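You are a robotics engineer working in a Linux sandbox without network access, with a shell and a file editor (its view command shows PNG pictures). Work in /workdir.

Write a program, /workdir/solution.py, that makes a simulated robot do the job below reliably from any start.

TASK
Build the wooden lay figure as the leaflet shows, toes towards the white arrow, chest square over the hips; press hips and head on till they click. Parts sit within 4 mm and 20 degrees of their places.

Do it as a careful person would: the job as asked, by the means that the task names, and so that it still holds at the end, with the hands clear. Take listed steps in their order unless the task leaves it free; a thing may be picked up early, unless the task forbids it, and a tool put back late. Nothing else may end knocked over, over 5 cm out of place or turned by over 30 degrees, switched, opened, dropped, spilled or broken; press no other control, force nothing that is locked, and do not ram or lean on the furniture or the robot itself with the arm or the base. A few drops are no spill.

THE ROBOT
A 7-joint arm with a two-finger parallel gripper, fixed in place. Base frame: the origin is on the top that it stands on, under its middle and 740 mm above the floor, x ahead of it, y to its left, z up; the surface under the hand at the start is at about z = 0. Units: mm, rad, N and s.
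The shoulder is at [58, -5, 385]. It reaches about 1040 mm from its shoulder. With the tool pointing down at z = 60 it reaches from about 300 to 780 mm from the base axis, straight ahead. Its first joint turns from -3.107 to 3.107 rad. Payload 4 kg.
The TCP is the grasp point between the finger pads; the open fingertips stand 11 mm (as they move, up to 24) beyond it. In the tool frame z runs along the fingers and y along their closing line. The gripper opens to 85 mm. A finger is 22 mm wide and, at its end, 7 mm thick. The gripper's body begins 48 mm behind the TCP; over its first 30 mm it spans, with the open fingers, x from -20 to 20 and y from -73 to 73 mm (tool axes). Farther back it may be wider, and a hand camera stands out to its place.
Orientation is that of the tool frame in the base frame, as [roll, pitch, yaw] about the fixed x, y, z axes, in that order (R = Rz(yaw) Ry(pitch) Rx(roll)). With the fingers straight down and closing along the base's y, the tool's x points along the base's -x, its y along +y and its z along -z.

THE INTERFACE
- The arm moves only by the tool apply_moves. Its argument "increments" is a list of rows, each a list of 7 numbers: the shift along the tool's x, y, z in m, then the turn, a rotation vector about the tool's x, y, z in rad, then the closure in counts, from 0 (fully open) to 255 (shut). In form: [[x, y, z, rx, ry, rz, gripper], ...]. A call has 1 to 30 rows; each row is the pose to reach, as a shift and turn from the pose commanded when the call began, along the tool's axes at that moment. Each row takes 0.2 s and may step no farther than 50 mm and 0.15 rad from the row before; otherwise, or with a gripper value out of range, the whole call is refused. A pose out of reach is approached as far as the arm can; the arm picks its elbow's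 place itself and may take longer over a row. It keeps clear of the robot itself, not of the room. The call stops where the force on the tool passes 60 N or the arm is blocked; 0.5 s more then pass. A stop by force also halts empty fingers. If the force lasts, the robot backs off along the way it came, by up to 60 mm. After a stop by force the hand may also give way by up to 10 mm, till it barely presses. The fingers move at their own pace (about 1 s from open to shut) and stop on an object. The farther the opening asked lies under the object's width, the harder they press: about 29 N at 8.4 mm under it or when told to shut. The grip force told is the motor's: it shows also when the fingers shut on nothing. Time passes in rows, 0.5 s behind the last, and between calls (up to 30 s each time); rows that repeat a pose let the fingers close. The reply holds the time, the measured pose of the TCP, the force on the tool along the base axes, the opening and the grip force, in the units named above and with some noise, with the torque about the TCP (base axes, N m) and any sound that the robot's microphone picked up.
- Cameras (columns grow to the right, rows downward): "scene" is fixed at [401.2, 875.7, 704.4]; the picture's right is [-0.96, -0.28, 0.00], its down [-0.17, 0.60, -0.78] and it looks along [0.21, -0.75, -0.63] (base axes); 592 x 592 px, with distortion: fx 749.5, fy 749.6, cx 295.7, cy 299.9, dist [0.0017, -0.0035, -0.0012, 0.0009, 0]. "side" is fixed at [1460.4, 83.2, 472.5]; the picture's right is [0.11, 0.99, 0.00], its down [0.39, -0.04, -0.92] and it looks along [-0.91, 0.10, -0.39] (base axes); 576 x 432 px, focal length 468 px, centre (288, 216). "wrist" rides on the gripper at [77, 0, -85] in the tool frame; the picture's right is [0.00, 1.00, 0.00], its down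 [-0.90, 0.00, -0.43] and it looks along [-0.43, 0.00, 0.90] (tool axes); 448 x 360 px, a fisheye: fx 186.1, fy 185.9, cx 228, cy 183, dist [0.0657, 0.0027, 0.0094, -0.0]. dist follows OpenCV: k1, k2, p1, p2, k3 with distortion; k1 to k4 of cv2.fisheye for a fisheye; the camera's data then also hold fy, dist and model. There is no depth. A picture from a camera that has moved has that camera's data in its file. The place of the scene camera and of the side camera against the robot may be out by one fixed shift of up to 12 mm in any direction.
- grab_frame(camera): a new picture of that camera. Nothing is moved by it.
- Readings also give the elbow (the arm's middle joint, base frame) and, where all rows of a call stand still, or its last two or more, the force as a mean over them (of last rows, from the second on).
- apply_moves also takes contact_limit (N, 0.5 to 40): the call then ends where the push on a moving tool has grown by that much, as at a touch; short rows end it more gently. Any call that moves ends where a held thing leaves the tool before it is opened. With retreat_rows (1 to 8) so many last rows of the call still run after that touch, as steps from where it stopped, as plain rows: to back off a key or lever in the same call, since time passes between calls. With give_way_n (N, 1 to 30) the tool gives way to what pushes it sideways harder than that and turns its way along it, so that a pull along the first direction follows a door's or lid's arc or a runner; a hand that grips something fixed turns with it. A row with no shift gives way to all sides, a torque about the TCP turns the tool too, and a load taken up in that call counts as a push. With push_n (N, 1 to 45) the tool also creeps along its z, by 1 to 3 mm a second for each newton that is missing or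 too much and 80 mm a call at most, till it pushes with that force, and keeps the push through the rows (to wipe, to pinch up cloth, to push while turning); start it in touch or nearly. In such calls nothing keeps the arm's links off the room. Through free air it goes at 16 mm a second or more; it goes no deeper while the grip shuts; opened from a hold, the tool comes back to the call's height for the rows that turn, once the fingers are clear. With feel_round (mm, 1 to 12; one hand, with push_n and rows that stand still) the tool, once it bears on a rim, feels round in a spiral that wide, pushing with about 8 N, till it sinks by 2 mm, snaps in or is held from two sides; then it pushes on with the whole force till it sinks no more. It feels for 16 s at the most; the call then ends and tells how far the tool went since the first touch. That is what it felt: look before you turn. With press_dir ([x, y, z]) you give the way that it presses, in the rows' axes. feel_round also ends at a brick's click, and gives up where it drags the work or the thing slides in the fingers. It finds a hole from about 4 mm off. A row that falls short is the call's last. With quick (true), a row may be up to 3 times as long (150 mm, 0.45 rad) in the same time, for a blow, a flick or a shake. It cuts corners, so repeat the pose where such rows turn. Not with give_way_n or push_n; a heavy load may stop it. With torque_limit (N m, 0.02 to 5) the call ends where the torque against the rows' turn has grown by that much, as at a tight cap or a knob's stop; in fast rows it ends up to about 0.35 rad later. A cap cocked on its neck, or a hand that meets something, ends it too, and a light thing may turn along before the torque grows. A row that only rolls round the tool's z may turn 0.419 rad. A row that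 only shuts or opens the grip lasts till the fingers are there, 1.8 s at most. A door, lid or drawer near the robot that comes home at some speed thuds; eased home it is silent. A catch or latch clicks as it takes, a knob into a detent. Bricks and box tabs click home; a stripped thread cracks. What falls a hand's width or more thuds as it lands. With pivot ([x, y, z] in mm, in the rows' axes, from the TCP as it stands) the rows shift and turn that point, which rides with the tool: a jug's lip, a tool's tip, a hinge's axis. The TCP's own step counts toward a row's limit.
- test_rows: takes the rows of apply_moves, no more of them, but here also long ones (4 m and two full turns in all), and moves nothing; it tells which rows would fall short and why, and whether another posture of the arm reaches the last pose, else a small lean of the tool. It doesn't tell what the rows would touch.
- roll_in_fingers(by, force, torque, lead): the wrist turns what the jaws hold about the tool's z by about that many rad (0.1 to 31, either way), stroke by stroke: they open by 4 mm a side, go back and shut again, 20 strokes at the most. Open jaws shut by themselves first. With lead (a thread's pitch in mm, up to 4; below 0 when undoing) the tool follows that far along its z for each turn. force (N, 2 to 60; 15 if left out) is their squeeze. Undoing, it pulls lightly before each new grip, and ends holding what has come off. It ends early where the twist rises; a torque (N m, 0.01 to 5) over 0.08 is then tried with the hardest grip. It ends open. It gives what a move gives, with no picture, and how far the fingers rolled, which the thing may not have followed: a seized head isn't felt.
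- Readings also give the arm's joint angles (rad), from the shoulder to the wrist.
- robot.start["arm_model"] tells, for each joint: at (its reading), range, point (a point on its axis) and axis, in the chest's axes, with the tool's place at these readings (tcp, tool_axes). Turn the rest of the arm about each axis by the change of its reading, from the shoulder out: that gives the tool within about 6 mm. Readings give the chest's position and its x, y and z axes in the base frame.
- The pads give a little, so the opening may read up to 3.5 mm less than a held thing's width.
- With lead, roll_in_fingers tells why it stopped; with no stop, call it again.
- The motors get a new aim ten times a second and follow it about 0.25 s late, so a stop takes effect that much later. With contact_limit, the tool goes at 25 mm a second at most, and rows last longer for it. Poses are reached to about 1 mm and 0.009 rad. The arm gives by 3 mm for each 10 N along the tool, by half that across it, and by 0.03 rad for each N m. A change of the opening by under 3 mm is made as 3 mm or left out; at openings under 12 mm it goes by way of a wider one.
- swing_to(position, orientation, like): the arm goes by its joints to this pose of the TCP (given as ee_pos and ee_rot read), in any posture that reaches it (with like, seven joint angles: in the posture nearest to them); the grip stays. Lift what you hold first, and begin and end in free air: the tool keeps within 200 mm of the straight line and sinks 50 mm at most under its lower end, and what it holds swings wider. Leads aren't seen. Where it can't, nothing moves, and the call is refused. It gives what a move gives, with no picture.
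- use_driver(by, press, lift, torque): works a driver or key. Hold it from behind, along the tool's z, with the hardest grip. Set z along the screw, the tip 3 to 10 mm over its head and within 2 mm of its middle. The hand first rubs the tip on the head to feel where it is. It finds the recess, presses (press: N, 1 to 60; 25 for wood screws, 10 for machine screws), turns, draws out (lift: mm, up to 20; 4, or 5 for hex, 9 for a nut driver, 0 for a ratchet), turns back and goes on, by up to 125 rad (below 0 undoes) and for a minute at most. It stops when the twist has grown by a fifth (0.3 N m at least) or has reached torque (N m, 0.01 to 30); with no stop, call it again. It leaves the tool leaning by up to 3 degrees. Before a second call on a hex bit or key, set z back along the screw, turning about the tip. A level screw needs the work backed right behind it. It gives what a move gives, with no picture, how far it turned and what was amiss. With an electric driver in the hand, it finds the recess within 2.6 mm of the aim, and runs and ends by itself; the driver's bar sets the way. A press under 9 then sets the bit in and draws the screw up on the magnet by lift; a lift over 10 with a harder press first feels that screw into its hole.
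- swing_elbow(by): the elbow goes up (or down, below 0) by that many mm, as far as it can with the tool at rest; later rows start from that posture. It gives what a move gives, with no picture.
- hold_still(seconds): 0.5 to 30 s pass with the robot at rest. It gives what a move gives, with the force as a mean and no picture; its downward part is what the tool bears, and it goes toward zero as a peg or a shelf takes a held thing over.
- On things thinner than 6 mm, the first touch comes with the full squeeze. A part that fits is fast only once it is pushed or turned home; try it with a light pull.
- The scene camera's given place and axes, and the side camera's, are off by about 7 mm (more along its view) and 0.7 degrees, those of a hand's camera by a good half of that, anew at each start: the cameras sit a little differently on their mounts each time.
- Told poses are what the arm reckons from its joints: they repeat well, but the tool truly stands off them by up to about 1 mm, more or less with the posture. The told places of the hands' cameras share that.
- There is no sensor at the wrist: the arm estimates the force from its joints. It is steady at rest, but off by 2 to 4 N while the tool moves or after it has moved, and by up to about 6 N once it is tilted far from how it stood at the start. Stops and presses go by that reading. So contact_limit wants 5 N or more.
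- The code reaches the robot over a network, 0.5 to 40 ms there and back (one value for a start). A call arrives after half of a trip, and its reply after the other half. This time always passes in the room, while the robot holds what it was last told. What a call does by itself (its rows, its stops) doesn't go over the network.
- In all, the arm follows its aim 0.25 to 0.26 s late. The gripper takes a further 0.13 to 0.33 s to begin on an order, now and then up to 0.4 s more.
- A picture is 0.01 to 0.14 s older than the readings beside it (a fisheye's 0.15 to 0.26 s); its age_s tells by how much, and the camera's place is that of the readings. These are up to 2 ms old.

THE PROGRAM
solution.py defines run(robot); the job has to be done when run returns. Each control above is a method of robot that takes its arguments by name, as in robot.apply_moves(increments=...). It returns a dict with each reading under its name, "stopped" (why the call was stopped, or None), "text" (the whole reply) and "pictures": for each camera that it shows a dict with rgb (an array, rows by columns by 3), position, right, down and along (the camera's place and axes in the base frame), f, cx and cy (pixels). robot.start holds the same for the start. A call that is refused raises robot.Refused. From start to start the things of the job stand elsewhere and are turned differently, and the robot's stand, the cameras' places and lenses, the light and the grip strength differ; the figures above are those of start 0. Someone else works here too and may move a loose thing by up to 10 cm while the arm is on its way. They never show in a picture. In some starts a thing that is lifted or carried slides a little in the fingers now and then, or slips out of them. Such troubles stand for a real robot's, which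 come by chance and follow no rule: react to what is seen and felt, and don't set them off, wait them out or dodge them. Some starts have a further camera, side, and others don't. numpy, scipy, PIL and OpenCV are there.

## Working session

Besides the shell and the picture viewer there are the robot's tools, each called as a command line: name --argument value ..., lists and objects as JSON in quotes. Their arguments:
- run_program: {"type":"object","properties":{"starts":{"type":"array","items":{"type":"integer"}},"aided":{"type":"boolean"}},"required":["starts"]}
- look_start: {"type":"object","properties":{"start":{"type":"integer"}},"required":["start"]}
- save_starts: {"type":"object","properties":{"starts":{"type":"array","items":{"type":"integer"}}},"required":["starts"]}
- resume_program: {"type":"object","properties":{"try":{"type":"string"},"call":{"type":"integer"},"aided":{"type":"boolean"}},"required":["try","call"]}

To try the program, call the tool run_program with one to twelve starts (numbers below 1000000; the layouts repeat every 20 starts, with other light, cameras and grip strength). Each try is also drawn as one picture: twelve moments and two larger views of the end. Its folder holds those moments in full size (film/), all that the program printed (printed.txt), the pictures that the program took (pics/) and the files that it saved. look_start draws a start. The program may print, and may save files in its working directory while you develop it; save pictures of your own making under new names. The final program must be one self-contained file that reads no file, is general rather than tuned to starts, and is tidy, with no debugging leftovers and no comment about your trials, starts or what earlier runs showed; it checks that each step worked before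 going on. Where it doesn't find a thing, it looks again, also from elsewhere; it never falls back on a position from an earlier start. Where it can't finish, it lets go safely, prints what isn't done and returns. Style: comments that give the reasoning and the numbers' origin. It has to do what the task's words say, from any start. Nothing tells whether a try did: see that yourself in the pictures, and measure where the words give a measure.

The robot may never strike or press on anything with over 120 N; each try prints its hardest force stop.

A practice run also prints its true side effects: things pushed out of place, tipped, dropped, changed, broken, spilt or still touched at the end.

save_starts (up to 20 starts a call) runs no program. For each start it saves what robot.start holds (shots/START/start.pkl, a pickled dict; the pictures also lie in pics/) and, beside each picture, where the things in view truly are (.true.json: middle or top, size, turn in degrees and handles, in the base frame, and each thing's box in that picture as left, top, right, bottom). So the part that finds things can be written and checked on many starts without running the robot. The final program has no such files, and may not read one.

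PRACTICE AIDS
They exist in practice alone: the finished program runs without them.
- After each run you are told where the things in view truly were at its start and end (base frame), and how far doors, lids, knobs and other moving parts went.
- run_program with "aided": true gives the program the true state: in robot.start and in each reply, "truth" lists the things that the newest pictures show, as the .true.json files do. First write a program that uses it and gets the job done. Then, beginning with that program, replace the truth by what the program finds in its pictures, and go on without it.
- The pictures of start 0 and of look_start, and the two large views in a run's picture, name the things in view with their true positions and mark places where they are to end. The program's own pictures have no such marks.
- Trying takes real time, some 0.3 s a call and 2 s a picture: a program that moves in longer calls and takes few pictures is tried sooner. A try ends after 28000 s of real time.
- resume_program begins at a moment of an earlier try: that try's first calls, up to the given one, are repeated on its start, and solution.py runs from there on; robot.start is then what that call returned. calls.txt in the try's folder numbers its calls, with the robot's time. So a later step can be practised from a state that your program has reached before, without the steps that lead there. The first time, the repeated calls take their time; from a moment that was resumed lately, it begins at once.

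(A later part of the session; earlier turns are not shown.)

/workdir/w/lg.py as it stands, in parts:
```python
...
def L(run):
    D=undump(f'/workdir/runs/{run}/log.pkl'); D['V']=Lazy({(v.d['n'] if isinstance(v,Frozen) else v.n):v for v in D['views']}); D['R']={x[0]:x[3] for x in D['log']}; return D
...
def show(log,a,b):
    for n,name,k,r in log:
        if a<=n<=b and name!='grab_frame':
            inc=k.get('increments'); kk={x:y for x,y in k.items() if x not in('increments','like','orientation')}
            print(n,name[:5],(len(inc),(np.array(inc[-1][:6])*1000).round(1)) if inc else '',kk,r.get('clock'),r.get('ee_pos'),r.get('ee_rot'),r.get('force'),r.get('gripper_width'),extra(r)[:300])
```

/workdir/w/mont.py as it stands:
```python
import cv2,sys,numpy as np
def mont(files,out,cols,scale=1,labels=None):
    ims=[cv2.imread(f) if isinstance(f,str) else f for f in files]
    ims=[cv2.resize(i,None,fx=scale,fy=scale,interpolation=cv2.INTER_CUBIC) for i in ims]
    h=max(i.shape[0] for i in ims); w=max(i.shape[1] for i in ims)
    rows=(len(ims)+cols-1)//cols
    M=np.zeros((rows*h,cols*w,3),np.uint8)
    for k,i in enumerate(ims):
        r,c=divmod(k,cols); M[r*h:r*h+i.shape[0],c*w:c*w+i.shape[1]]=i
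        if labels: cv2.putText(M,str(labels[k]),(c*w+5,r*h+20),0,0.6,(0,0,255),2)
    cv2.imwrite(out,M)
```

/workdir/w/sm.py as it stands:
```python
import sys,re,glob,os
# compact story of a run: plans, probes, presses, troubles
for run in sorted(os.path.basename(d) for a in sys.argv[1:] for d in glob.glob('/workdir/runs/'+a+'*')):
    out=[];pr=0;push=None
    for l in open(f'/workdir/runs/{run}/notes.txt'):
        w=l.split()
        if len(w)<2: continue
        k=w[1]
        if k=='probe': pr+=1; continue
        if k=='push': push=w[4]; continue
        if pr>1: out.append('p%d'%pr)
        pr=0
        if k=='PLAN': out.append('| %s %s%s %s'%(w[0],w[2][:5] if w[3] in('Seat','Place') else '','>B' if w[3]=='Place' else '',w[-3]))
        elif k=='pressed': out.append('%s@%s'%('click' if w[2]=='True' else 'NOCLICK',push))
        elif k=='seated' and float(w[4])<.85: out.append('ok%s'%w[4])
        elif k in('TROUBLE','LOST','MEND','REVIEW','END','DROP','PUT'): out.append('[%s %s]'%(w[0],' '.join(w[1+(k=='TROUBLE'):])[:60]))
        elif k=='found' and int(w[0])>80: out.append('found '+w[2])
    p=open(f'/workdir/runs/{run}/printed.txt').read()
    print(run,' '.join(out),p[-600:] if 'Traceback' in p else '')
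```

```bash
cd /workdir; cat w/dev_hook.py; cat w/fin.py; cat w/sim.py; python w/sm.py 027; cat src/b_kin.py
```

```text
import pickle, time, traceback, io, os
np.set_printoptions(suppress=True, precision=2, linewidth=200)
NOTES=[]
def note(*a):
    NOTES.append(' '.join(str(np.round(x,2)) if isinstance(x,(float,np.ndarray,np.floating)) else str(x) for x in a))
    with open('notes.txt','a') as f: f.write('%d %s\n'%(Rec.me.n if Rec.me else 0,NOTES[-1]))
def gap6(a,b):
    return b[:3,3]-a[:3,3], np.degrees(rotvec(b@inv(a)))
def extra(r):
    std=('clock','ee_','force','mean force','ft_t','gripper_','joint','elbow','chest')
    return ' | '.join(l for l in r['text'].split('\n') if not l.startswith(std))
class Rec:
    me=None
    def __init__(s,robot,n=0): s.r=robot; s.start=robot.start; s.Refused=robot.Refused; s.n=n; s.log=[]; s.t=0; Rec.me=s
    def __getattr__(s,name):
        f=getattr(s.r,name)
        def g(**k):
            s.n+=1; t=time.time()
            r=f(**k); s.t+=time.time()-t
            s.log.append((s.n,name,k,{a:b for a,b in r.items() if a not in('pictures',)}))
            return r
        return g
class Pk(pickle.Pickler):
    def persistent_id(s,o):
        if isinstance(o,type) and globals().get(o.__name__) is o and o.__module__==View.__module__: return ('c',o.__name__)
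        if isinstance(o,Shape): return ('s',[k for k,v in SHAPES.items() if v is o][0])
        if isinstance(o,Rec): return ('r',0)
class Un(pickle.Unpickler):
    def persistent_load(s,p): return globals()[p[1]] if p[0]=='c' else SHAPES[p[1]] if p[0]=='s' else Rec.me
def _get(s):
    d=dict(s.__dict__); d.update(field=None,lab=None); d['rgb']=cv2.imencode('.png',s.rgb)[1]; return d
def _set(s,d):
    s.__dict__.update(d); s.rgb=cv2.imdecode(d['rgb'],1)
    s.lab=cv2.GaussianBlur(cv2.cvtColor(s.rgb.astype(np.float32)/255,cv2.COLOR_RGB2Lab),(0,0),0.6)*np.float32([1,2,2])
View.__getstate__,View.__setstate__=_get,_set
def dump(o,f):
    with open(f,'wb') as h: Pk(h,4).dump(o)
def undump(f): return Un(open(f,'rb')).load()
ALLVIEWS=[]
def _cp(s):
    o=View.__new__(View); o.__dict__.update(s.__dict__); return o
View.__copy__=_cp
class Frozen:
    def __init__(s,d): s.d=d
    def thaw(s):
        o=View.__new__(View); _set(o,s.d); return o
_look=Driver.look
def look(s,camera='wrist'):
    v=_look(s,camera); v.n=Rec.me.n; ALLVIEWS.append(Frozen(_get(v))); return v
Driver.look=look
def blockers(d,t,w,skip=()):
    o=[(getattr(k,'kind',k),round(float(d.room.gap(t,swept(w),c)),1)) for k,c in d.room.clouds.items() if k not in skip]
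    return ' '.join('%s:%s'%x for x in o if x[1]<6)+' floor:%.1f'%d.room.floor_gap(t,swept(w))
def desc(p):
    if not p: return 'NONE'
    g=p.put.place.poses[p.put.index]
    return 'c%.1f(%.1f %.1f) L%d,%d d%d o%.0f-%.0f'%(p.cost,p.pick.cost,p.put.cost,np.degrees(angle((p.part.pose@p.pick.reach)[:3,2],-Z)),np.degrees(angle((g@p.pick.grasp)[:3,2],-Z)),p.put.drop,p.pick.opening,p.pick.width)+("" if np.allclose(p.pick.reach,p.pick.grasp) else "skew%d"%np.degrees(np.linalg.norm(rotvec(inv(p.pick.reach)@p.pick.grasp))))
# builds the final file: the sources without the note(...) statements
import ast,glob,sys
s=''.join(open(f).read() for f in sorted(glob.glob('/workdir/src/[a-z]_*.py')))
def isnote(n): return isinstance(n,ast.Expr) and isinstance(n.value,ast.Call) and getattr(n.value.func,'id','')=='note'
drop=set()
for n in ast.walk(ast.parse(s)):
    if isnote(n) or (isinstance(n,ast.If) and not n.orelse and all(map(isnote,n.body))): drop|=set(range(n.lineno,n.end_lineno+1))
out=''.join(l for i,l in enumerate(s.splitlines(True),1) if i not in drop).rstrip()+'\n'
compile(out,'x','exec'); open(sys.argv[1] if len(sys.argv)>1 else '/workdir/solution.py','w').write(out)
print(len(out.splitlines()),'lines; long:',sum(len(l)>120 for l in out.splitlines()))
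from bench import *
def sim(lay,job=None,verbose=True):
    if job is None: job,B=world(lay)
    w=job.watch; out=[]; t0=time.time()
    for i in range(24):
        seat=next((s for s in job.figure.seats if not s.part),None)
        if not seat: break
        try: p=job.choose(seat.kind)
        except Trouble as e:
            for m in w.missing[:]: w.add(m); w.missing.remove(m)
            out.append('FAIL %s'%e); dump(job,f'bench/f{lay}.pkl'); break
        job.driver.reading=dict(job.driver.reading,**{'joint angles':p.put.posture})
        w.remove(p.part); to=isinstance(p.put.place,Seat); d=desc(p).split()
        if to: w.seat(p.part,p.put.place)
        else: p.part.pose=p.put.place.poses[p.put.index]; w.add(tidy(p.part))
        if not to or p.cost>2: out.append('%s%s %.1f %s o%s'%(p.part.kind,'' if to else '>B',p.cost,d[2],d[4][1:]))
        if i>17: out.append('LOOP'); dump(job,f'bench/f{lay}.pkl'); break
    print(lay,'%.0fs'%(time.time()-t0),i,' | '.join(out),flush=True)
if __name__=='__main__':
    for lay in map(int,sys.argv[1:]): sim(lay)
027_start114 | 62 shin L22,22 | 115 shin L30,30 | 166 thigh L0,0 | 216 thigh L0,0 ok0.84 | 266 hips L60,37 click@8.1 | 325 ball L2,0 | 374 chest L0,0 | 426 arm L59,30 | 490 arm>B L1,1 | 520 arm L58,30 [544 there is no clear way for the arm] [546 PUT arm Seat 2.2] [548 a swing ended early (the held thing left the tool; the comma] [550 LOST arm] [550 the arm slipped out of the fingers] found arm | 566 arm>B L31,1 [584 the arm does not lie as was thought] | 584 arm>B L2,2 | 620 arm>B L28,1 [634 the arm does not lie as was thought] | 634 arm L14,74 [689 MEND chest 0.0 3.56 False] | 689  L0,0 | 720 head L22,53 click@5.7 ok0.84 [822 REVIEW 6] [822 END] 
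027_start115 | 62 shin L29,29 | 114 shin L22,22 | 168 thigh L0,0 | 219 thigh L0,0 | 270 hips L40,52 click@7.1 | 325 ball L1,0 | 378 chest L7,7 | 430 arm L34,52 | 481 arm L9,7 | 529 arm>B L6,6 | 560 arm L21,67 [586 a swing ended early (the held thing left the tool; the comma] [588 LOST arm] [588 the arm slipped out of the fingers] found arm | 603 arm L28,60 | 653 head L27,52 click@0.9 [743 REVIEW 5] [743 END] 
027_start117 | 62 shin L5,82 ok0.82 | 114 shin L31,29 | 166 thigh L0,0 | 219 thigh L0,0 ok0.79 | 268 hips>B L0,6 | 297 hips L61,37 p11 click@6.8 | 403 ball L0,14 | 451 chest L0,0 | 501 arm>B L9,6 [521 the fingers did not get hold of the arm] | 521 arm L13,75 [527 LOST arm] [527 something has been moved] found arm | 540 arm>B L2,1 [565 a swing ended early (the held thing left the tool; the comma] [567 LOST arm] [567 the arm slipped out of the fingers] found arm | 581 arm>B L5,1 | 611 arm L58,30 [636 LOST arm] [636 the arm slipped out of the fingers] found arm | 649 arm>B L9,1 | 676 arm L58,30 | 730 arm>B L30,37 [744 the arm does not lie as was thought] | 744 arm>B L28,30 [767 a swing ended early (the held thing left the tool; the comma] [769 LOST arm] [769 the arm slipped out of the fingers] found arm | 783 arm L9,7 | 830 arm>B L5,8 | 859 arm L58,30 | 911 head L6,67 click@7.6 [1009 REVIEW 5] [1009 MEND shin 0.0 15.4 False] [1009 there is no way to take the shin again] [1009 MEND shin 0.0 15.4 False] [1009 there is no way to take the shin again] [1009 MEND shin 0.0 15.4 False] [1009 there is no way to take the shin again] [1009 END] 
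# --------------------------------------------------------------------------
# The arm: its joints, and the room that it and the hand take up
# --------------------------------------------------------------------------

class Kinematics:
    """Forward and inverse kinematics from robot.start["arm_model"], for many postures at once."""

    def __init__(self, start):
        model = start["arm_model"]
        chest = frame(np.array(start["chest axes"], float).T, start["chest position"])
        self.at = np.array(model["at"], float)
        self.low, self.high = np.array(model["range"], float).T
        self.points = apply(chest, model["point"])
        self.axes = unit(np.array(model["axis"], float) @ chest[:3, :3].T)
        self.cross = np.array([np.cross(np.eye(3), a) for a in self.axes])
        tool = Rotation.from_matrix(np.array(model["tool_axes"], float).T).as_matrix()
        self.tool = chest @ frame(tool, model["tcp"])
        self.upper = np.linalg.norm(self.points[3] - self.points[1])
        self.fore = np.linalg.norm(self.points[5] - self.points[3])
        self.wrist = np.linalg.norm(self.tool[:3, 3] - self.points[5])
        self.refused = []  # postures to which the robot would not swing

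    def forward(self, q):
        """Tool poses, joint points and joint axes."""
        d = np.atleast_2d(q) - self.at
        R, t = np.tile(np.eye(3), (len(d), 1, 1)), np.zeros((len(d), 3))
        points, along = np.zeros((2, len(d), 7, 3))
        for i, K in enumerate(self.cross):
            points[:, i], along[:, i] = R @ self.points[i] + t, R @ self.axes[i]
            R = R @ (np.eye(3) + np.sin(d[:, i, None, None]) * K + (1 - np.cos(d[:, i, None, None])) * (K @ K))
            t = points[:, i] - R @ self.points[i]
        T = np.tile(np.eye(4), (len(d), 1, 1))
        T[:, :3, :3], T[:, :3, 3] = R @ self.tool[:3, :3], R @ self.tool[:3, 3] + t
        return T, points, along

    def solve(self, goals, q, steps=12, margin=0.08):
        """Damped least squares from the postures q; gives the postures, and which of them arrived."""
        q = np.array(np.atleast_2d(q), float)
        goals = np.broadcast_to(goals, (len(q), 4, 4))
        lever = 200.0  # mm that count as much as one rad
        for step in range(steps + 1):
            T, points, along = self.forward(q)
            miss = np.hstack([goals[:, :3, 3] - T[:, :3, 3],
                              lever * rotvec(goals[:, :3, :3] @ T[:, :3, :3].transpose(0, 2, 1))])
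            arrived = np.linalg.norm(miss, axis=1) < 1.0
            if step == steps or arrived.all():
                return q, arrived
            J = np.concatenate([np.cross(along, T[:, None, :3, 3] - points), lever * along], 2)
            move = (J @ np.linalg.solve(J.transpose(0, 2, 1) @ J + 100 * np.eye(6), miss[..., None]))[..., 0]
            move /= np.maximum(1, np.abs(move).max(1, keepdims=True) / 0.4)
            q = np.clip(q + move, self.low + margin, self.high - margin)

    def postures(self, goal):
        """Elbow-up postures for a tool pose: five leans of the elbow, the wrist folded either way."""
        reach = goal[:3, 3] - self.wrist * goal[:3, 2] - self.points[1]
        fold = (reach @ reach - self.upper ** 2 - self.fore ** 2) / (2 * self.upper * self.fore)
        if abs(fold) > 0.995:
            return np.zeros((0, 7))
        bend, bearing = np.arccos(fold), np.arctan2(reach[1], reach[0])
        lift = angle(reach, Z) - np.arctan2(self.fore * np.sin(bend), self.upper + self.fore * fold)
        seeds = np.array([[bearing + 0.6 * lean * np.sin(bend), max(lift, 0.1), lean, bend, 0, 0, 0]
                          for lean in (0, -0.5, 0.5, -1.1, 1.1)])
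        # The last three joints are z-y-z angles of the tool against the stretched-out wrist.
        rest = self.forward(seeds)[0][:, :3, :3].transpose(0, 2, 1) @ goal[:3, :3]
        b = np.arccos(np.clip(rest[:, 2, 2], -1, 1))
        a, c = np.arctan2(rest[:, 1, 2], rest[:, 0, 2]), np.arctan2(rest[:, 2, 1], -rest[:, 2, 0])
        seeds = np.vstack([seeds, seeds])
        seeds[:, 4:] = np.vstack([np.column_stack([-a, -b, -c]), np.column_stack([np.pi - a, b, np.pi - c])])
        seeds = (seeds + np.pi) % (2 * np.pi) - np.pi
        q, arrived = self.solve(goal, np.clip(seeds, self.low + 0.1, self.high - 0.1))
        return q[arrived]

    def strain(self, q):
        """How awkward postures are: near a joint's end or a refused one, the elbow leaning, the wrist folded back."""
        room = np.minimum(q - self.low, self.high - q)
        ends = (np.maximum(0, 1 - room / [0.5, 0.3, 0.5, 0.55, 0.6, 0.3, 0.6]) ** 2).sum(-1)
        refused = sum(np.exp(-np.sum((q - other)[..., :6] ** 2, -1) / 0.5) for other in self.refused)
        return 2 * ends + 3 * refused + 0.25 * np.abs(q[..., 2]) + 0.4 * np.abs(q[..., 4]) * (q[..., 5] < 0)


# The hand's sizes are those of the robot's description, and else were read off pictures of it.

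def finger_tip(width):
    """How far the fingertips stand beyond the TCP: they swing on 57 mm links, from 11 (open) to 24 mm."""
    return np.sqrt(57.15 ** 2 - (width / 2 - 4.9) ** 2) - 32.8


def finger_boxes(width, links):
    """Both fingers at this opening, with these boxes for the palm and links of one side."""
    h, tip = width / 2, finger_tip(width)
    half = [([-11, h, tip - 20], [11, h + 7.5, tip]),
            ([-11, h, tip - 38], [11, h + 13, tip - 20]),
            ([-14, h, tip - 52], [14, h + 26, tip - 38]), *links]
    return np.array(half + [([a[0], -b[1], a[2]], [b[0], -a[1], b[2]]) for a, b in half], float)


@functools.lru_cache(maxsize=None)
def hand_boxes(width):
    """The room that the hand takes at this opening, as boxes (low and high corner) in the tool frame."""
    outer = width / 2 + 31
    links = [([-20, 0, -105], [20, max(outer, 60), -48]), ([-20, width / 4, -48], [20, outer, finger_tip(width) - 48])]
    body = [([-41, -41, -175], [41, 41, -74]),  # the gripper's housing and the wrist
            ([-60, -20, -112], [-35, 20, -64]),  # a box opposite the camera
            ([35, -17, -120], [100, 17, -80]),  # the camera on its bracket
            ([35, -47, -185], [80, 47, -135])]  # the arm's own camera housing
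    return np.concatenate([finger_boxes(width, links), body])


@functools.lru_cache(maxsize=None)
def sight_boxes(width):
    """What of the hand stands in its camera's way; it is slimmer than the room that is kept for it."""
    outer = width / 2 + 31
    return finger_boxes(width, [([-16, 0, -105], [16, max(outer, 60), -54]),
                                ([-20, 0.42 * width - 1, -54], [20, outer, finger_tip(width) - 48])])


def box_gap(points, boxes):
    """Distance of each point from the nearest box, negative inside."""
    out = np.abs(points[..., None, :] - boxes.mean(1)) - (boxes[:, 1] - boxes[:, 0]) / 2
    return (np.linalg.norm(np.maximum(out, 0), axis=-1) + np.minimum(out.max(-1), 0)).min(-1)
```

```bash
cd /workdir; cat > w/ps.py <<'E'
import glob,os,sys,re
kind=sys.argv[1]
for f in sorted(glob.glob('/workdir/runs/0*/notes.txt')):
    run=f.split('/')[-2]
    if int(run[:3])<16: continue
    cur=None; seq=[]
    def flush(end):
        if cur and cur[0]==kind and (len(seq)>1): print(run,cur[1],' '.join(seq),end)
    for l in open(f):
        w=l.split()
        if len(w)<2: continue
        if w[1] in('PLAN','PUT'):
            flush('?'); seq=[]; cur=(w[2],w[0]+' '+w[-3]) if len(w)>3 and w[3]=='Seat' else None
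        elif w[1]=='probe':
            v=re.findall(r'\[([^\]]*)\]',l); a=[float(x) for x in v[0].split()]; b=[float(x) for x in v[1].split()]
            seq.append('\n    P(%.1f,%.1f) d(%.1f,%.1f) s%.1f f%s'%(a[0],a[1],b[0],b[1],-b[2],v[2].split(',')[-1]))
        elif w[1]=='push': seq.append('u%s/%s'%(w[3],w[4]))
        elif w[1] in('seated','TROUBLE'): flush(l.strip()); seq=[]; cur=None
E
python w/ps.py arm
```

```text
017_start64 722 L51,37 
    P(0.0,0.0) d(0.7,0.8) s-1.6 f 1.5 
    P(-1.5,0.0) d(-1.5,-1.6) s5.5 f 0.9 786  seated arm 3 0.98 302.0
017_start64 786 L2,0 
    P(0.0,0.0) d(0.7,-0.2) s1.2 f 3.4 u0.1/1.1 u0.2/3.0 u0.4/4.2 u0.5/5.8 u0.6/7.3 u0.6/7.2 u1.09/8.3 u2.49/8.3 u3.09/8.6 u3.59/8.2 849  seated arm 3 0.67 189.0
017_start64 918 L19,74 
    P(0.0,0.0) d(0.3,0.0) s-3.0 f 2.6 
    P(-1.5,0.0) d(0.4,1.6) s-3.0 f 2.1 
    P(1.5,0.0) d(-0.9,-1.7) s5.3 f 3.0 977  seated arm 3 0.99 223.0
017_start67 619 L2,0 
    P(0.0,0.0) d(0.5,0.2) s0.3 f -0.6 u0.91/0.6 u2.21/0.4 u3.11/-0.3 u3.11/0.0 u4.5/-0.8 678  seated arm 3 0.93 183.0
017_start70 524 L58,30 
    P(0.0,0.0) d(-0.0,0.2) s-1.4 f 1.2 
    P(-1.5,0.0) d(-1.8,-0.5) s4.8 f 2.3 583  seated arm 3 0.97 296.0
017_start70 614 L13,75 
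    P(0.0,0.0) d(0.5,-0.9) s-1.1 f -0.1 
    P(-1.5,0.0) d(-1.6,-0.4) s-1.1 f -1.8 
    P(1.5,0.0) d(1.4,0.7) s5.4 f 1.1 675  seated arm 3 0.94 392.0
017_start74 561 L58,30 
    P(0.0,0.0) d(0.6,-0.2) s0.5 f 1.7 u0.02/1.6 u0.2/3.4 u0.39/5.6 u0.49/7.5 u0.32/9.1 u0.29/11.1 
    P(-1.5,0.0) d(1.9,-0.4) s0.1 f 1.2 u0.48/1.8 u0.51/3.0 u0.76/5.3 u0.78/7.3 u0.9/9.2 u0.78/11.3 
    P(1.5,0.0) d(-1.4,0.8) s6.0 f 1.1 636  seated arm 3 0.93 304.0
017_start77 616 L58,29 
    P(0.0,0.0) d(0.5,-0.3) s-1.2 f -0.7 
    P(-1.5,0.0) d(1.7,0.5) s5.5 f -2.3 672  seated arm 3 0.98 303.0
017_start78 533 L2,0 
    P(0.0,0.0) d(0.5,0.7) s-0.3 f 0.5 
    P(-1.5,0.0) d(1.2,-1.6) s-0.2 f 1.8 u1.5/0.2 u2.4/0.3 u2.6/0.2 u4.5/-1.0 u4.4/-1.4 u5.5/-1.9 595  seated arm 3 0.95 171.0
018_start83 568 L9,7 
    P(-0.2,0.0) d(0.1,0.2) s0.2 f 2.4 u0.1/1.1 u0.19/2.8 u0.19/4.4 u0.4/5.9 u0.52/7.5 
    P(1.0,0.0) d(0.1,-0.9) s7.7 f -0.2 627  seated arm 3 0.92 192.0
018_start84 600 L9,7 
    P(-0.2,0.0) d(0.4,-0.0) s0.0 f 1.7 u0.09/1.4 u0.19/3.1 u0.19/4.4 u0.27/6.0 u0.38/7.5 
    P(-1.0,0.0) d(-0.3,0.5) s0.2 f 1.1 u0.09/1.5 u0.1/3.4 u0.2/5.0 u0.19/6.5 u0.3/7.8 
    P(1.4,-0.4) d(1.2,-1.0) s8.2 f 0.5 665  seated arm 3 0.99 192.0
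018_start88 519 L58,30 
    P(-0.2,0.0) d(-0.4,0.9) s-0.6 f 2.9 
    P(0.2,-0.4) d(0.4,-0.8) s8.1 f 2.5 575  seated arm 3 0.97 305.0
018_start89 608 L58,30 
    P(-0.2,0.0) d(0.0,-0.4) s-1.4 f 2.3 
    P(1.0,-0.4) d(-0.9,0.2) s-1.2 f 1.7 
    P(-1.0,-0.4) d(0.4,0.9) s8.5 f 1.7 664  seated arm 3 0.96 290.0
018_start93 511 L10,90 
    P(-0.2,0.0) d(0.2,0.4) s0.8 f 6.5 u-0.12/1.8 u-0.23/3.7 u0.2/4.8 u0.6/6.5 u0.82/8.3 
    P(-1.0,0.4) d(-0.2,-0.2) s0.9 f 5.2 u0.09/2.0 u0.4/3.6 u0.51/6.0 u0.5/7.9 
    P(-1.4,0.0) d(1.2,-0.8) s8.2 f 4.9 582  seated arm 3 0.85 143.0
018_start93 582 L9,7 
    P(-0.2,0.0) d(0.5,0.6) s0.5 f 0.9 u-0.0/1.6 u0.1/3.2 u0.19/4.9 u0.3/6.5 u0.4/8.1 
    P(0.2,-0.4) d(-0.2,-0.2) s7.7 f 1.4 642  seated arm 3 0.95 171.0
018_start95 435 L51,37 
    P(-0.2,0.0) d(-0.1,1.0) s0.4 f 1.4 u-0.04/1.6 u0.25/3.1 u0.52/4.2 u0.7/5.9 u0.69/7.2 
    P(0.2,-0.4) d(-0.1,0.4) s0.3 f 2.1 u0.02/0.6 u0.33/2.2 u0.36/3.9 u0.42/4.2 u0.98/6.3 u0.98/6.4 u1.13/8.1 
    P(1.0,-0.4) d(1.1,-0.2) s0.1 f 1.3 u0.19/2.0 u0.41/3.8 u0.43/3.7 u0.77/5.5 u0.81/6.7 u1.1/8.5 
    P(-1.0,-0.4) d(-0.9,0.1) s0.3 f 2.2 
    P(-0.2,-0.8) d(-0.2,-0.8) s0.1 f 1.3 
    P(1.4,0.8) d(1.4,0.0) s0.5 f 2.7 
    P(-2.2,0.0) d(-3.0,0.4) s0.2 f 0.6 
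    P(-1.8,-0.8) d(-1.5,-0.4) s0.3 f 0.0 
    P(1.4,1.2) d(1.6,1.0) s0.6 f -0.3 
    P(1.0,-1.6) d(0.7,-2.3) s-0.1 f 0.8 
    P(-1.8,1.2) d(-2.6,0.9) s0.4 f 1.3 
    P(2.6,-0.4) d(3.1,-0.4) s0.2 f 0.8 
    P(-1.4,1.2) d(-1.4,2.4) s0.5 f 0.5 
    P(1.8,-1.2) d(2.4,-1.8) s0.4 f 0.9 542 TROUBLE the arm did not find its way in
018_start95 634 L9,7 
    P(-0.2,0.0) d(0.4,0.4) s-1.3 f 1.8 
    P(1.0,0.0) d(-0.0,-0.8) s8.4 f 1.9 684  seated arm 3 0.95 178.0
025_start106 650 L58,30 
    P(-0.2,0.0) d(0.3,0.2) s-1.8 f 0.2 
    P(-1.0,0.0) d(-2.1,0.1) s8.3 f -0.2 701  seated arm 3 0.95 283.0
```

```bash
cd /workdir; cat runs/026_start115/printed.txt | head -30; ls runs/026_start115 | head; sed -n 1,3p runs/026_start115/calls.txt; grep -n "" runs/026_start115/calls.txt | sed -n 430,560p | cut -c1-170
```

```text
Setback: a swing ended early (the held thing left the tool; the commanded pose is now the measured one).
Setback: the shin slipped out of the fingers.
Setback: the shin slipped out of the fingers.
Setback: the fingers did not get hold of the arm.
Setback: the arm did not find its way in.
Setback: there is no way to take the shin again.
Setback: there is no way to take the shin again.
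Setback: there is no way to take the shin again.
Setback: there is no way to take the shin again.
Setback: there is no way to take the shin again.
Setback: there is no way to take the shin again.
Not done: shin not home; shin not home.
calls.txt
film
film.png
pics
printed.txt
solution.py
1 1.3 s apply_moves
2 2.3 s hold_still
3 2.4 s grab_frame
430:430 648.9 s apply_moves
431:431 651.2 s apply_moves
432:432 653.1 s apply_moves
433:433 654.1 s hold_still
434:434 656.3 s apply_moves
435:435 657.3 s hold_still
436:436 657.3 s grab_frame
437:437 660.8 s swing_to
438:438 664.0 s swing_to
439:439 667.3 s swing_to
440:440 668.6 s apply_moves
441:441 669.6 s hold_still
442:442 669.7 s grab_frame
443:443 671.4 s apply_moves
444:444 672.4 s hold_still
445:445 672.5 s grab_frame
446:446 673.6 s apply_moves
447:447 674.7 s hold_still
448:448 674.7 s grab_frame
449:449 676.9 s apply_moves
450:450 677.9 s hold_still
451:451 678.0 s grab_frame
452:452 679.2 s apply_moves
453:453 682.0 s apply_moves
454:454 685.1 s apply_moves
455:455 686.2 s apply_moves
456:456 687.8 s apply_moves
457:457 689.4 s apply_moves
458:458 690.4 s hold_still
459:459 690.5 s grab_frame
460:460 692.1 s apply_moves
461:461 693.2 s hold_still
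462:462 693.2 s grab_frame
463:463 694.2 s apply_moves
464:464 695.2 s hold_still
465:465 695.3 s grab_frame
466:466 697.4 s apply_moves
467:467 698.5 s swing_to
468:468 702.4 s swing_to
469:469 706.3 s swing_to
470:470 710.2 s swing_to
471:471 714.0 s swing_to
472:472 715.5 s swing_to
473:473 716.5 s hold_still
474:474 716.6 s grab_frame
475:475 717.8 s swing_to
476:476 719.0 s apply_moves
477:477 720.0 s hold_still
478:478 720.1 s grab_frame
479:479 721.5 s apply_moves
480:480 722.5 s hold_still
481:481 722.6 s grab_frame
482:482 723.7 s apply_moves
483:483 724.8 s hold_still
484:484 724.8 s grab_frame
485:485 725.9 s apply_moves
486:486 728.2 s apply_moves
487:487 729.6 s apply_moves
488:488 730.6 s hold_still
489:489 732.8 s apply_moves
490:490 733.8 s hold_still
491:491 733.9 s grab_frame
492:492 738.1 s swing_to
493:493 739.4 s apply_moves
494:494 740.4 s hold_still
495:495 740.5 s grab_frame
496:496 742.1 s apply_moves
497:497 743.1 s hold_still
498:498 743.1 s grab_frame
499:499 744.3 s apply_moves
500:500 745.3 s hold_still
501:501 745.4 s grab_frame
502:502 747.7 s apply_moves
503:503 748.7 s hold_still
504:504 748.8 s grab_frame
505:505 750.1 s apply_moves
506:506 753.0 s apply_moves
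507:507 755.6 s apply_moves
508:508 756.9 s apply_moves
509:509 758.5 s apply_moves
510:510 759.7 s apply_moves
511:511 760.7 s hold_still
512:512 760.8 s grab_frame
513:513 762.3 s apply_moves
514:514 763.3 s hold_still
515:515 763.4 s grab_frame
516:516 764.5 s apply_moves
517:517 765.6 s hold_still
518:518 765.6 s grab_frame
519:519 780.0 s apply_moves
520:520 784.2 s swing_to
521:521 788.2 s swing_to
522:522 792.3 s swing_to
523:523 793.3 s swing_to
524:524 794.3 s hold_still
525:525 794.3 s grab_frame
526:526 795.5 s swing_to
527:527 796.7 s apply_moves
528:528 797.7 s hold_still
529:529 797.7 s grab_frame
530:530 799.3 s apply_moves
531:531 800.3 s hold_still
532:532 800.4 s grab_frame
533:533 801.7 s apply_moves
534:534 802.7 s hold_still
535:535 802.7 s grab_frame
536:536 804.3 s apply_moves
537:537 806.6 s apply_moves
538:538 808.0 s apply_moves
539:539 809.0 s hold_still
540:540 811.2 s apply_moves
541:541 812.2 s hold_still
542:542 812.2 s grab_frame
543:543 816.0 s swing_to
544:544 819.1 s swing_to
545:545 822.4 s swing_to
546:546 824.2 s swing_to
547:547 825.7 s apply_moves
548:548 826.7 s hold_still
549:549 826.8 s grab_frame
550:550 828.5 s apply_moves
551:551 829.5 s hold_still
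552:552 829.6 s grab_frame
553:553 830.7 s apply_moves
554:554 831.8 s hold_still
555:555 831.8 s grab_frame
556:556 835.9 s apply_moves
557:557 836.9 s hold_still
558:558 836.9 s grab_frame
559:559 838.3 s apply_moves
560:560 841.1 s apply_moves
```

```bash
cd /workdir; for k in hips shin thigh ball chest head; do echo == $k; python w/ps.py $k | grep -v "^    P.*click" | awk '/^0/{if(n>1)printf "%s",b; b="";n=0} {b=b $0 "\n"} /P\(/{n++} END{if(n>1)printf "%s",b}' | cut -c1-200; done
```

```text
== hips
017_start62 300 L46,52 
    P(0.0,0.0) d(-0.5,0.3) s-0.0 f 1.1 u0.13/1.0 u0.22/3.3 u0.72/4.9 u0.72/6.5 u0.81/8.2 u0.85/9.6 u0.89/9.8 u0.98/11.3 
    P(0.0,0.0) d(-0.6,0.5) s-0.0 f -0.2 u0.03/2.0 u0.16/4.1 u0.16/5.7 u0.42/7.5 u0.42/8.8 u0.69/11.3 
    P(0.0,0.0) d(-0.4,1.0) s0.2 f -0.5 u0.16/1.8 u0.16/3.7 u0.16/5.6 u0.29/7.1 u0.29/8.9 u0.49/11.3 
    P(-1.5,0.0) d(1.6,0.2) s0.3 f -0.5 u0.32/1.8 u0.32/2.6 u0.32/4.3 u0.41/5.8 u0.44/8.4 u0.44/9.8 u0.44/11.7 
    P(-1.5,0.0) d(1.1,0.2) s-0.0 f 0.1 u0.13/2.0 u0.1/3.8 u0.1/5.6 u0.13/7.2 u0.22/8.9 u0.26/11.4 
    P(-1.5,0.0) d(1.9,0.8) s1.5 f 0.1 u-0.0/1.8 u-0.0/3.7 u-0.0/5.5 u0.09/7.2 u0.09/9.0 u0.25/11.5 
    P(1.5,0.0) d(-2.3,-0.0) s0.1 f -0.6 u0.0/2.1 u0.21/4.1 u0.21/5.7 u0.21/7.5 u0.21/9.0 u0.38/10.3 
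    P(1.5,0.0) d(-1.1,-0.3) s-0.1 f -0.2 u0.1/2.1 u0.1/3.7 u0.1/5.4 u0.59/6.1 u0.59/6.5 u0.59/8.0 u0.72/9.7 u0.72/11.3 
    P(1.5,0.0) d(-2.2,0.1) s0.1 f -0.2 u-0.0/2.2 u-0.0/3.8 u0.09/5.5 u0.39/7.0 u0.39/8.3 u0.39/10.2 
    P(-0.8,1.3) d(0.4,-1.4) s0.2 f -0.6 u0.03/1.9 u0.24/3.9 u0.27/5.2 u0.3/6.8 u0.4/8.7 u0.43/10.3 
    P(-0.8,1.3) d(0.6,-2.0) s0.3 f 1.1 u0.03/1.7 u0.13/3.5 u0.31/5.5 u0.4/7.0 u0.4/8.6 u0.68/10.5 
    P(-0.8,1.3) d(0.9,-0.4) s0.4 f 0.3 u0.03/2.0 u0.03/3.8 u0.13/5.5 u0.13/7.2 u0.16/8.9 u0.52/10.1 
    P(-0.8,-1.3) d(0.1,1.3) s0.4 f -0.8 u0.33/2.3 u0.36/3.9 u0.36/5.6 u0.5/6.9 u0.63/8.5 u0.63/10.3 
    P(-0.8,-1.3) d(0.6,1.1) s0.3 f -0.2 u0.03/2.0 u0.13/4.1 u0.13/4.1 u0.13/5.8 u0.27/7.4 u0.27/8.9 u0.76/11.1 
    P(-0.8,-1.3) d(2.8,1.4) s1.5 f -0.3 u-0.0/2.0 u-0.0/3.6 u-0.0/5.2 u-0.0/7.0 u-0.0/9.8 u0.03/11.1 
    P(0.8,1.3) d(-1.5,-1.0) s0.1 f -0.5 u0.0/2.0 u0.09/3.9 u0.33/5.8 u0.33/7.2 u0.33/9.0 u0.43/10.8 
    P(0.8,1.3) d(-0.8,-1.5) s0.4 f 0.3 u0.04/2.0 u0.0/3.8 u0.0/5.6 u0.63/6.4 u0.63/6.6 u0.72/8.3 u0.72/10.0 
    P(0.8,1.3) d(-1.9,-1.3) s0.2 f 0.1 u0.03/2.0 u0.03/3.9 u0.13/5.5 u0.36/7.4 u0.36/8.9 u0.36/10.7 
    P(0.8,-1.3) d(-1.3,1.3) s-0.0 f 0.3 u0.09/1.9 u0.09/3.7 u0.1/5.4 u0.19/7.1 u0.58/8.4 u0.58/10.0 
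    P(0.8,-1.3) d(-1.2,1.0) s0.1 f -1.0 u0.1/2.1 u0.1/4.0 u0.37/5.7 u0.4/7.9 u0.49/9.4 u0.5/11.2 
    P(0.8,-1.3) d(-1.3,1.4) s0.2 f 0.7 u0.09/1.7 u0.09/3.5 u0.23/5.1 u0.23/6.8 u0.33/8.7 u0.27/10.2 
    P(-2.2,1.3) d(2.0,-0.9) s0.5 f -0.2 u0.1/2.1 u0.1/4.4 u0.2/6.1 u0.23/7.8 u0.23/7.8 u0.23/9.6 u0.43/10.7 
    P(-2.2,1.3) d(3.0,-1.6) s0.5 f -0.2 u0.09/2.0 u0.1/3.6 u0.1/5.4 u0.19/7.2 u0.19/8.9 u0.22/10.4 
    P(-2.2,1.3) d(2.0,-0.8) s0.4 f 1.0 u0.13/2.0 u0.17/3.8 u0.17/5.6 u0.17/7.2 u0.37/8.7 u0.37/10.2 
    P(-2.2,-1.3) d(1.5,1.9) s0.4 f -0.3 u0.07/2.2 u0.13/3.9 u0.13/5.8 u0.16/7.3 u0.58/9.1 u0.68/10.6 
    P(-2.2,-1.3) d(1.8,1.2) s0.5 f -0.6 u0.03/2.0 u0.04/3.7 u0.04/5.2 u0.07/6.8 u0.41/8.7 u0.41/10.2 
    P(-2.2,-1.3) d(3.8,1.9) s1.8 f -0.3 u-0.35/0.8 u-0.0/3.4 u0.09/3.5 u0.09/5.7 u0.06/7.5 u0.09/9.9 u0.19/11.5 
    P(2.2,1.3) d(-4.0,-1.2) s0.3 f 0.0 u0.21/1.7 u0.24/3.6 u0.33/5.4 u0.33/6.9 u0.33/8.4 u0.54/10.1 
    P(2.2,1.3) d(-1.9,-0.9) s0.3 f -0.4 u0.03/2.1 u-0.0/3.7 u0.1/5.5 u0.3/7.2 u0.3/8.6 u0.3/10.3 
    P(2.2,1.3) d(-2.2,-0.9) s0.4 f -0.6 u0.03/2.1 u0.03/3.9 u0.03/5.8 u0.29/7.2 u0.29/8.9 u0.29/10.6 
    P(2.2,-1.3) d(-2.2,1.7) s0.2 f -0.7 u0.0/1.8 u0.1/3.7 u0.4/5.2 u0.4/6.8 u0.49/8.4 u0.49/10.0 
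    P(2.2,-1.3) d(-2.1,0.6) s0.2 f -0.7 u0.09/2.0 u0.27/2.8 u0.27/5.3 u0.24/6.9 u0.24/8.6 u0.35/8.9 u0.35/10.3 
    P(2.2,-1.3) d(-2.5,2.2) s0.2 f 1.1 u0.09/2.3 u0.09/4.0 u0.19/5.7 u0.19/7.6 u0.55/10.0 
    P(-3.0,0.0) d(3.1,0.2) s0.6 f 0.3 u0.03/1.8 u0.13/3.7 u0.13/5.5 u0.16/7.2 u0.16/8.8 u0.49/10.8 
    P(-3.0,0.0) d(3.8,-0.2) s0.6 f -0.4 u-0.09/2.3 u-0.09/3.9 u0.01/5.5 u0.01/7.3 u0.18/9.1 u0.27/10.6 
    P(-3.0,0.0) d(3.0,0.6) s0.5 f 0.6 u0.03/1.9 u0.13/3.6 u0.13/5.4 u0.13/7.0 u0.25/8.7 u2.23/6.5 u2.23/6.6 u2.23/8.7 u2.36/10.9 u0.03/1.4 u0.7/2.3 u1.43/1.8 u2.56/2.1 u2.84/3.4 u3.03/4.9 u3.34/6.4 u3
017_start67 293 L53,45 
    P(0.0,0.0) d(-0.5,0.2) s0.3 f 0.8 u0.19/1.5 u0.26/3.9 u0.26/5.7 u0.35/7.5 u0.38/7.7 u0.41/9.9 u1.08/10.5 
    P(0.0,0.0) d(1.1,-0.1) s0.8 f 0.8 u0.09/2.1 u0.09/3.8 u0.13/6.0 u0.16/6.2 u0.22/8.0 u0.25/9.7 u0.41/11.5 
    P(0.0,0.0) d(-0.4,0.8) s1.4 f 1.5 u0.0/1.9 u0.03/4.2 u0.03/6.3 u0.18/8.5 u0.21/8.3 u0.34/9.3 u1.02/10.7 
    P(-1.5,0.0) d(-1.6,0.5) s0.7 f 2.5 u0.16/1.6 u0.41/3.6 u2.5/-0.1 u3.54/-1.4 u4.39/-0.7 u0.0/0.1 u0.98/1.4 u1.3/1.5 u2.15/3.0 u2.25/3.8 u2.37/5.3 u2.56/7.8 u2.69/7.7 u3.06/8.5 u3.22/9.6 u3.25/12.1 
018_start88 300 L61,37 
    P(-0.2,0.0) d(0.4,0.0) s0.0 f 4.2 u-0.0/2.0 u0.03/3.4 u0.0/5.1 u0.0/6.9 u0.0/9.0 u-0.0/9.0 u0.47/8.8 u1.58/9.4 u2.24/11.1 
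    P(0.6,0.0) d(0.1,-0.6) s2.5 f 3.3 u-0.03/1.9 u0.06/4.1 u0.09/5.0 u0.09/6.9 u0.19/7.1 u0.16/9.0 u0.19/10.5 u-0.06/-2.1 u-0.06/0.9 u-0.06/2.7 u-0.06/4.2 u-0.06/6.0 u0.03/7.8 u0.03/9.5 u1.18/9.6 u1.2
020_start106 266 L59,45 
    P(-0.2,0.0) d(-0.6,0.1) s1.6 f -3.0 u-0.48/3.3 u-0.38/5.2 u-0.35/7.4 u-0.35/9.7 u0.06/11.2 
    P(0.6,0.0) d(1.4,0.1) s0.4 f -1.0 
    P(0.2,-0.4) d(0.0,-0.3) s4.3 f 1.1 u0.19/1.3 u1.08/3.0 u1.17/3.5 u1.9/6.7 u2.5/5.1 338  seated hips 3 0.88 126.0
027_start117 297 L61,37 
    P(-0.2,0.0) d(0.2,-0.1) s0.1 f 0.9 
    P(1.0,0.0) d(-1.4,0.2) s1.6 f 1.5 u0.0/2.0 u-0.03/4.0 u0.07/5.8 u0.07/7.7 u0.07/9.2 u0.07/10.9 
    P(-1.0,-0.4) d(1.9,0.6) s0.1 f 1.9 
    P(0.2,-0.8) d(-0.1,0.4) s0.1 f 1.2 
    P(0.6,0.8) d(-1.3,-0.3) s1.4 f 1.0 u0.0/2.3 u0.07/4.3 u0.07/6.2 u0.1/7.7 u0.07/9.5 u0.07/11.2 
    P(-1.0,0.4) d(1.6,-0.8) s0.1 f 1.7 
    P(-1.0,-0.4) d(0.9,0.8) s-0.0 f -0.1 
    P(0.2,0.8) d(-0.0,-1.1) s-0.1 f 0.7 
    P(0.6,-1.2) d(-0.2,1.5) s0.1 f 1.4 
    P(-1.0,0.0) d(0.9,-0.3) s0.1 f 0.7 
    P(0.6,0.4) d(-1.0,-0.0) s5.1 f 0.1 u0.57/1.4 u0.96/2.5 u1.02/4.8 u1.43/6.4 u1.37/6.4 u2.1/6.8 403  seated hips 3 0.89 160.0
== shin
== thigh
018_start85 195 L4,90 
    P(-0.2,0.0) d(0.2,-0.2) s-0.4 f 3.9 
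    P(-1.0,0.0) d(-0.6,1.4) s-0.1 f 3.1 u0.0/1.7 u0.1/3.5 u0.1/5.3 u0.2/7.1 
    P(-0.6,-0.8) d(-0.6,-0.4) s-0.5 f 2.3 
    P(1.4,0.0) d(0.5,-0.8) s8.3 f 2.2 259  seated thigh 3 0.85 235.0
018_start88 162 L2,82 
    P(-0.2,0.0) d(0.0,0.3) s-0.8 f 3.6 
    P(1.0,0.0) d(0.1,-1.7) s8.5 f 3.2 218  seated thigh 3 0.82 208.0
== ball
017_start62 774 L1,0 
    P(0.0,0.0) d(-0.3,0.6) s-0.3 f 0.3 
    P(-1.5,0.0) d(0.8,1.3) s-0.2 f 1.9 u0.05/1.5 u0.05/3.4 u0.06/5.1 u0.06/6.7 u0.07/8.3 u0.38/9.3 u0.81/10.2 
    P(1.5,0.0) d(-1.5,-0.5) s0.3 f 1.4 u0.03/2.8 u0.07/3.3 u0.08/4.9 u0.09/6.4 u0.09/8.2 u0.09/8.9 u0.02/10.9 
    P(-0.8,1.3) d(1.4,0.3) s0.5 f 1.0 u0.04/1.0 u0.05/3.4 u0.05/5.0 u0.15/6.7 u0.16/8.2 u0.18/9.8 u0.75/10.4 
    P(-0.8,-1.3) d(-0.3,1.7) s0.9 f 0.8 u0.01/1.8 u0.01/3.6 u0.01/4.9 u0.03/6.6 u0.03/8.0 u-0.13/9.7 u-0.13/11.0 
    P(0.8,1.3) d(0.4,-0.9) s0.4 f 1.0 u1.18/-0.4 u1.68/0.2 u3.19/-0.2 u4.47/-0.2 878  seated ball 3 0.94 83.0
== chest
017_start64 446 L1,0 
    P(0.0,0.0) d(0.5,-0.2) s-1.3 f 1.8 
    P(-1.5,0.0) d(-1.3,0.8) s5.5 f 2.7 501  seated chest 3 0.99 214.0
== head
018_start86 589 L1,82 
    P(-0.2,0.0) d(0.4,-0.1) s-0.6 f -1.3 
    P(1.0,0.0) d(-1.2,0.9) s1.2 f -2.0 u-0.37/2.6 u0.41/3.8 u0.7/4.9 u1.3/5.8 u1.6/6.2 u2.42/8.3 u2.71/8.9 u4.9/6.1 u-0.09/1.6 u0.0/4.6 u0.01/7.3 u0.7/8.6 658  seated head 3 0.98 122.0
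018_start89 695 L15,59 
    P(-0.2,0.0) d(-0.6,0.4) s-0.3 f 3.1 u0.07/2.4 u0.04/4.3 u0.46/6.6 u0.78/7.3 u1.16/7.5 u1.8/8.8 u2.52/11.4 
    P(0.6,0.0) d(0.7,-1.4) s0.2 f 2.6 u-0.0/2.2 u0.04/4.3 u0.05/6.1 u0.65/7.9 u0.82/9.3 u0.92/10.9 
    P(0.2,0.4) d(0.7,-1.1) s0.2 f 2.6 u0.0/1.9 u0.04/4.0 u0.1/6.1 u0.2/7.7 u0.96/8.3 u1.42/10.2 
    P(-0.2,0.4) d(0.9,-1.3) s0.4 f 1.6 
    P(-0.2,0.4) d(0.5,0.4) s0.4 f 1.9 
    P(0.6,-0.8) d(-0.8,-0.9) s0.5 f 1.5 
    P(-1.8,0.0) d(-0.3,2.1) s1.1 f 2.3 u-0.03/1.5 u-0.03/3.5 u0.04/6.0 u0.27/7.3 u0.55/9.1 u0.81/9.1 u1.66/10.2 
    P(-1.4,-1.2) d(-2.1,1.3) s0.8 f 1.6 u0.02/2.2 u0.12/4.3 u0.39/5.2 u0.39/7.6 u1.29/9.2 u1.67/9.3 u2.69/10.0 
    P(-1.0,1.2) d(0.8,1.3) s4.3 f 1.2 u1.01/1.0 u2.36/0.5 u2.5/1.9 u3.24/2.4 u4.26/2.4 u4.77/3.0 u7.23/2.7 814  seated head 3 0.14 95.0
```

```bash
cd /workdir/w; export OMP_NUM_THREADS=1 OPENBLAS_NUM_THREADS=1; awk '$1>=518 && $1<=552' ../runs/027_start114/notes.txt | cut -c1-200; cat > t1.py <<'E'
from lg import *
D=L('027_start114'); show(D['log'],520,550)
E
python t1.py | cut -c1-220; cat ../runs/026_start114/printed.txt ../runs/026_start113/printed.txt
```

```text
518  parked None [-0.14  0.15  0.77] [0.22 0.01 0.2 ]
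520 PLAN arm Seat c3.7(1.9 1.8) L58,30 d12 o40-28
537 take arm 3 0.99 [-0.48 -0.43  0.08] [-0.17 -1.23  1.09]
539  at None [-0.02  0.32 -0.47] [0.02 0.02 0.13]
541  width 28.4 28.4 26.9 [ 0.08  0.02 -0.17] [ 0.14 -0.07 -0.02]
544  hold 0.98 121.0 [ 0.61 -0.36 -0.12] [ 1.95 -0.2  -1.21] 28.0
544 TROUBLE there is no clear way for the arm 
546  hold 0.98 120.0 [ 0.02 -0.   -0.04] [-0.   -0.05  0.02] 28.0
546 PUT arm Seat 2.2
548 TROUBLE a swing ended early (the held thing left the tool; the commanded pose is now the measured one) 
550 LOST arm
550 TROUBLE the arm slipped out of the fingers 
520 apply (5, array([  0.,   0., -45.,  -0.,   0.,  -0.])) {} 673.1 [517.9, 344.5, 80.2] [3.124, 0.018, 1.487] [-0.3, -0.4, 0.1] 36.0 
521 apply (1, array([0., 0., 0., 0., 0., 0.])) {} 675.5 [517.9, 344.5, 80.0] [3.124, 0.019, 1.487] [-0.4, -0.7, 0.7] 39.6 
522 swing  {'position': [517.0971377325964, 345.0019634870687, 289.9744555048868]} 677.7 [517.0, 345.1, 290.5] [3.122, 0.017, 1.487] [1.0, -0.7, 0.1] 40.0 
523 swing  {'position': [495.0486952420022, 317.7788224321537, 188.79015281653432]} 680.0 [494.7, 317.9, 188.7] [-2.906, -0.427, 1.534] [0.7, -2.3, 2.0] 39.6 
524 swing  {'position': [519.3166270225024, 293.1963848856698, 290.0000971506219]} 682.3 [519.0, 293.3, 289.7] [3.141, -1.023, 1.571] [-0.2, -2.4, -1.1] 40.0 
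525 swing  {'position': [519.3292990162591, 293.2127526627845, 135.5413653612219]} 683.9 [519.3, 293.7, 135.0] [-3.137, -1.026, 1.566] [0.2, -1.6, 1.8] 39.6 
526 hold_  {'seconds': 0.5} 684.9 [519.4, 293.5, 135.3] [-3.137, -1.026, 1.566] [0.4, -1.6, 1.7] 39.6 
528 swing  {'position': [519.3350609984151, 293.2171057897091, 55.53602436618672]} 686.1 [519.1, 293.4, 54.5] [-3.136, -1.028, 1.564] [0.6, -1.2, 1.9] 39.6 
529 apply (2, array([ 0., 55., -0., -0., -0.,  0.])) {} 687.2 [574.0, 294.1, 55.1] [-3.135, -1.026, 1.565] [-0.8, -2.8, 0.6] 39.6 
530 hold_  {'seconds': 0.5} 688.2 [574.0, 293.6, 55.3] [-3.137, -1.026, 1.565] [-0.6, -3.1, 0.3] 39.6 
532 apply (4, array([  -4.2, -110.2,  -15.6,   -0.4,   -0.1,    0.6])) {} 689.6 [463.7, 277.6, 60.1] [-3.14, -1.026, 1.564] [-0.9, -2.8, 0.3] 39.6 
533 hold_  {'seconds': 0.5} 690.6 [464.2, 278.0, 60.1] [-3.136, -1.026, 1.566] [-0.6, -2.7, 0.1] 39.6 
535 apply (2, array([ 4.3, 54.7, 15.5,  1.6,  0.1, -0.4])) {} 691.6 [519.2, 294.0, 55.2] [-3.133, -1.026, 1.564] [-1.1, -1.9, -0.6] 39.6 
536 hold_  {'seconds': 0.5} 692.6 [518.7, 293.5, 55.1] [-3.136, -1.026, 1.565] [-1.4, -1.8, -0.3] 39.6 
538 apply (1, array([  0. ,   0.4,  -0.4,   4.1,  -2.9, -29. ])) {} 693.8 [519.9, 293.0, 56.2] [3.098, -1.024, 1.628] [-1.5, -2.1, -0.3] 40.0 
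539 apply (2, array([ 0.,  0., 45.,  0.,  0.,  0.])) {'contact_limit': 8} 696.1 [519.0, 331.6, 32.0] [3.1, -1.024, 1.628] [-1.3, -1.4, 0.7] 39.6 
540 apply (1, array([0., 0., 0., 0., 0., 0.])) {} 697.8 [519.1, 331.3, 32.3] [3.097, -1.024, 1.628] [-1.5, -1.7, 1.5] 28.4 
541 hold_  {'seconds': 0.5} 698.8 [519.1, 331.3, 32.3] [3.097, -1.026, 1.628] [-1.4, -1.7, 1.6] 28.4 
542 apply (4, array([ 34.2,   0.9, -20.8,   0. ,   0. ,   0. ])) {'contact_limit': 15} 701.0 [518.4, 330.9, 72.4] [3.1, -1.024, 1.629] [-1.7, -1.0, 0.5] 28.0 
543 hold_  {'seconds': 0.5} 702.0 [518.5, 331.0, 72.2] [3.1, -1.024, 1.629] [-1.7, -1.2, 0.7] 28.0 
545 hold_  {'seconds': 0.5} 703.6 [518.6, 331.0, 72.2] [3.1, -1.024, 1.629] [-1.8, -1.2, 0.6] 28.0 
547 swing  {'position': [518.87029518957, 330.3221009735921, 403.62025215680023]} 706.4 [518.8, 330.3, 403.8] [3.105, -1.023, 1.62] [-0.1, -0.4, -0.5] 28.0 
548 swing  {'position': [471.91327763326035, 329.6972935565525, 347.88303848456405]} 708.1 [508.2, 337.2, 385.2] [-2.948, -0.886, 1.4] [-1.3, -2.0, 1.1] 18.8 heard: thud, thud | stopped: the held thing left the tool; the
549 hold_  {'seconds': 0.5} 709.2 [509.4, 336.3, 385.3] [-2.951, -0.89, 1.405] [-1.2, -1.5, 1.6] 18.8 
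Setback: there is no clear way for the arm.
Setback: there is no clear way for the arm.
Setback: there is no clear way for the arm.
Not done: arm not home.
Setback: a swing ended early (the held thing left the tool; the commanded pose is now the measured one).
Setback: the arm slipped out of the fingers.
Setback: a swing ended early (the held thing left the tool; the commanded pose is now the measured one).
Setback: the arm slipped out of the fingers.
Setback: there is no clear way for the arm.
The figure is built.
```

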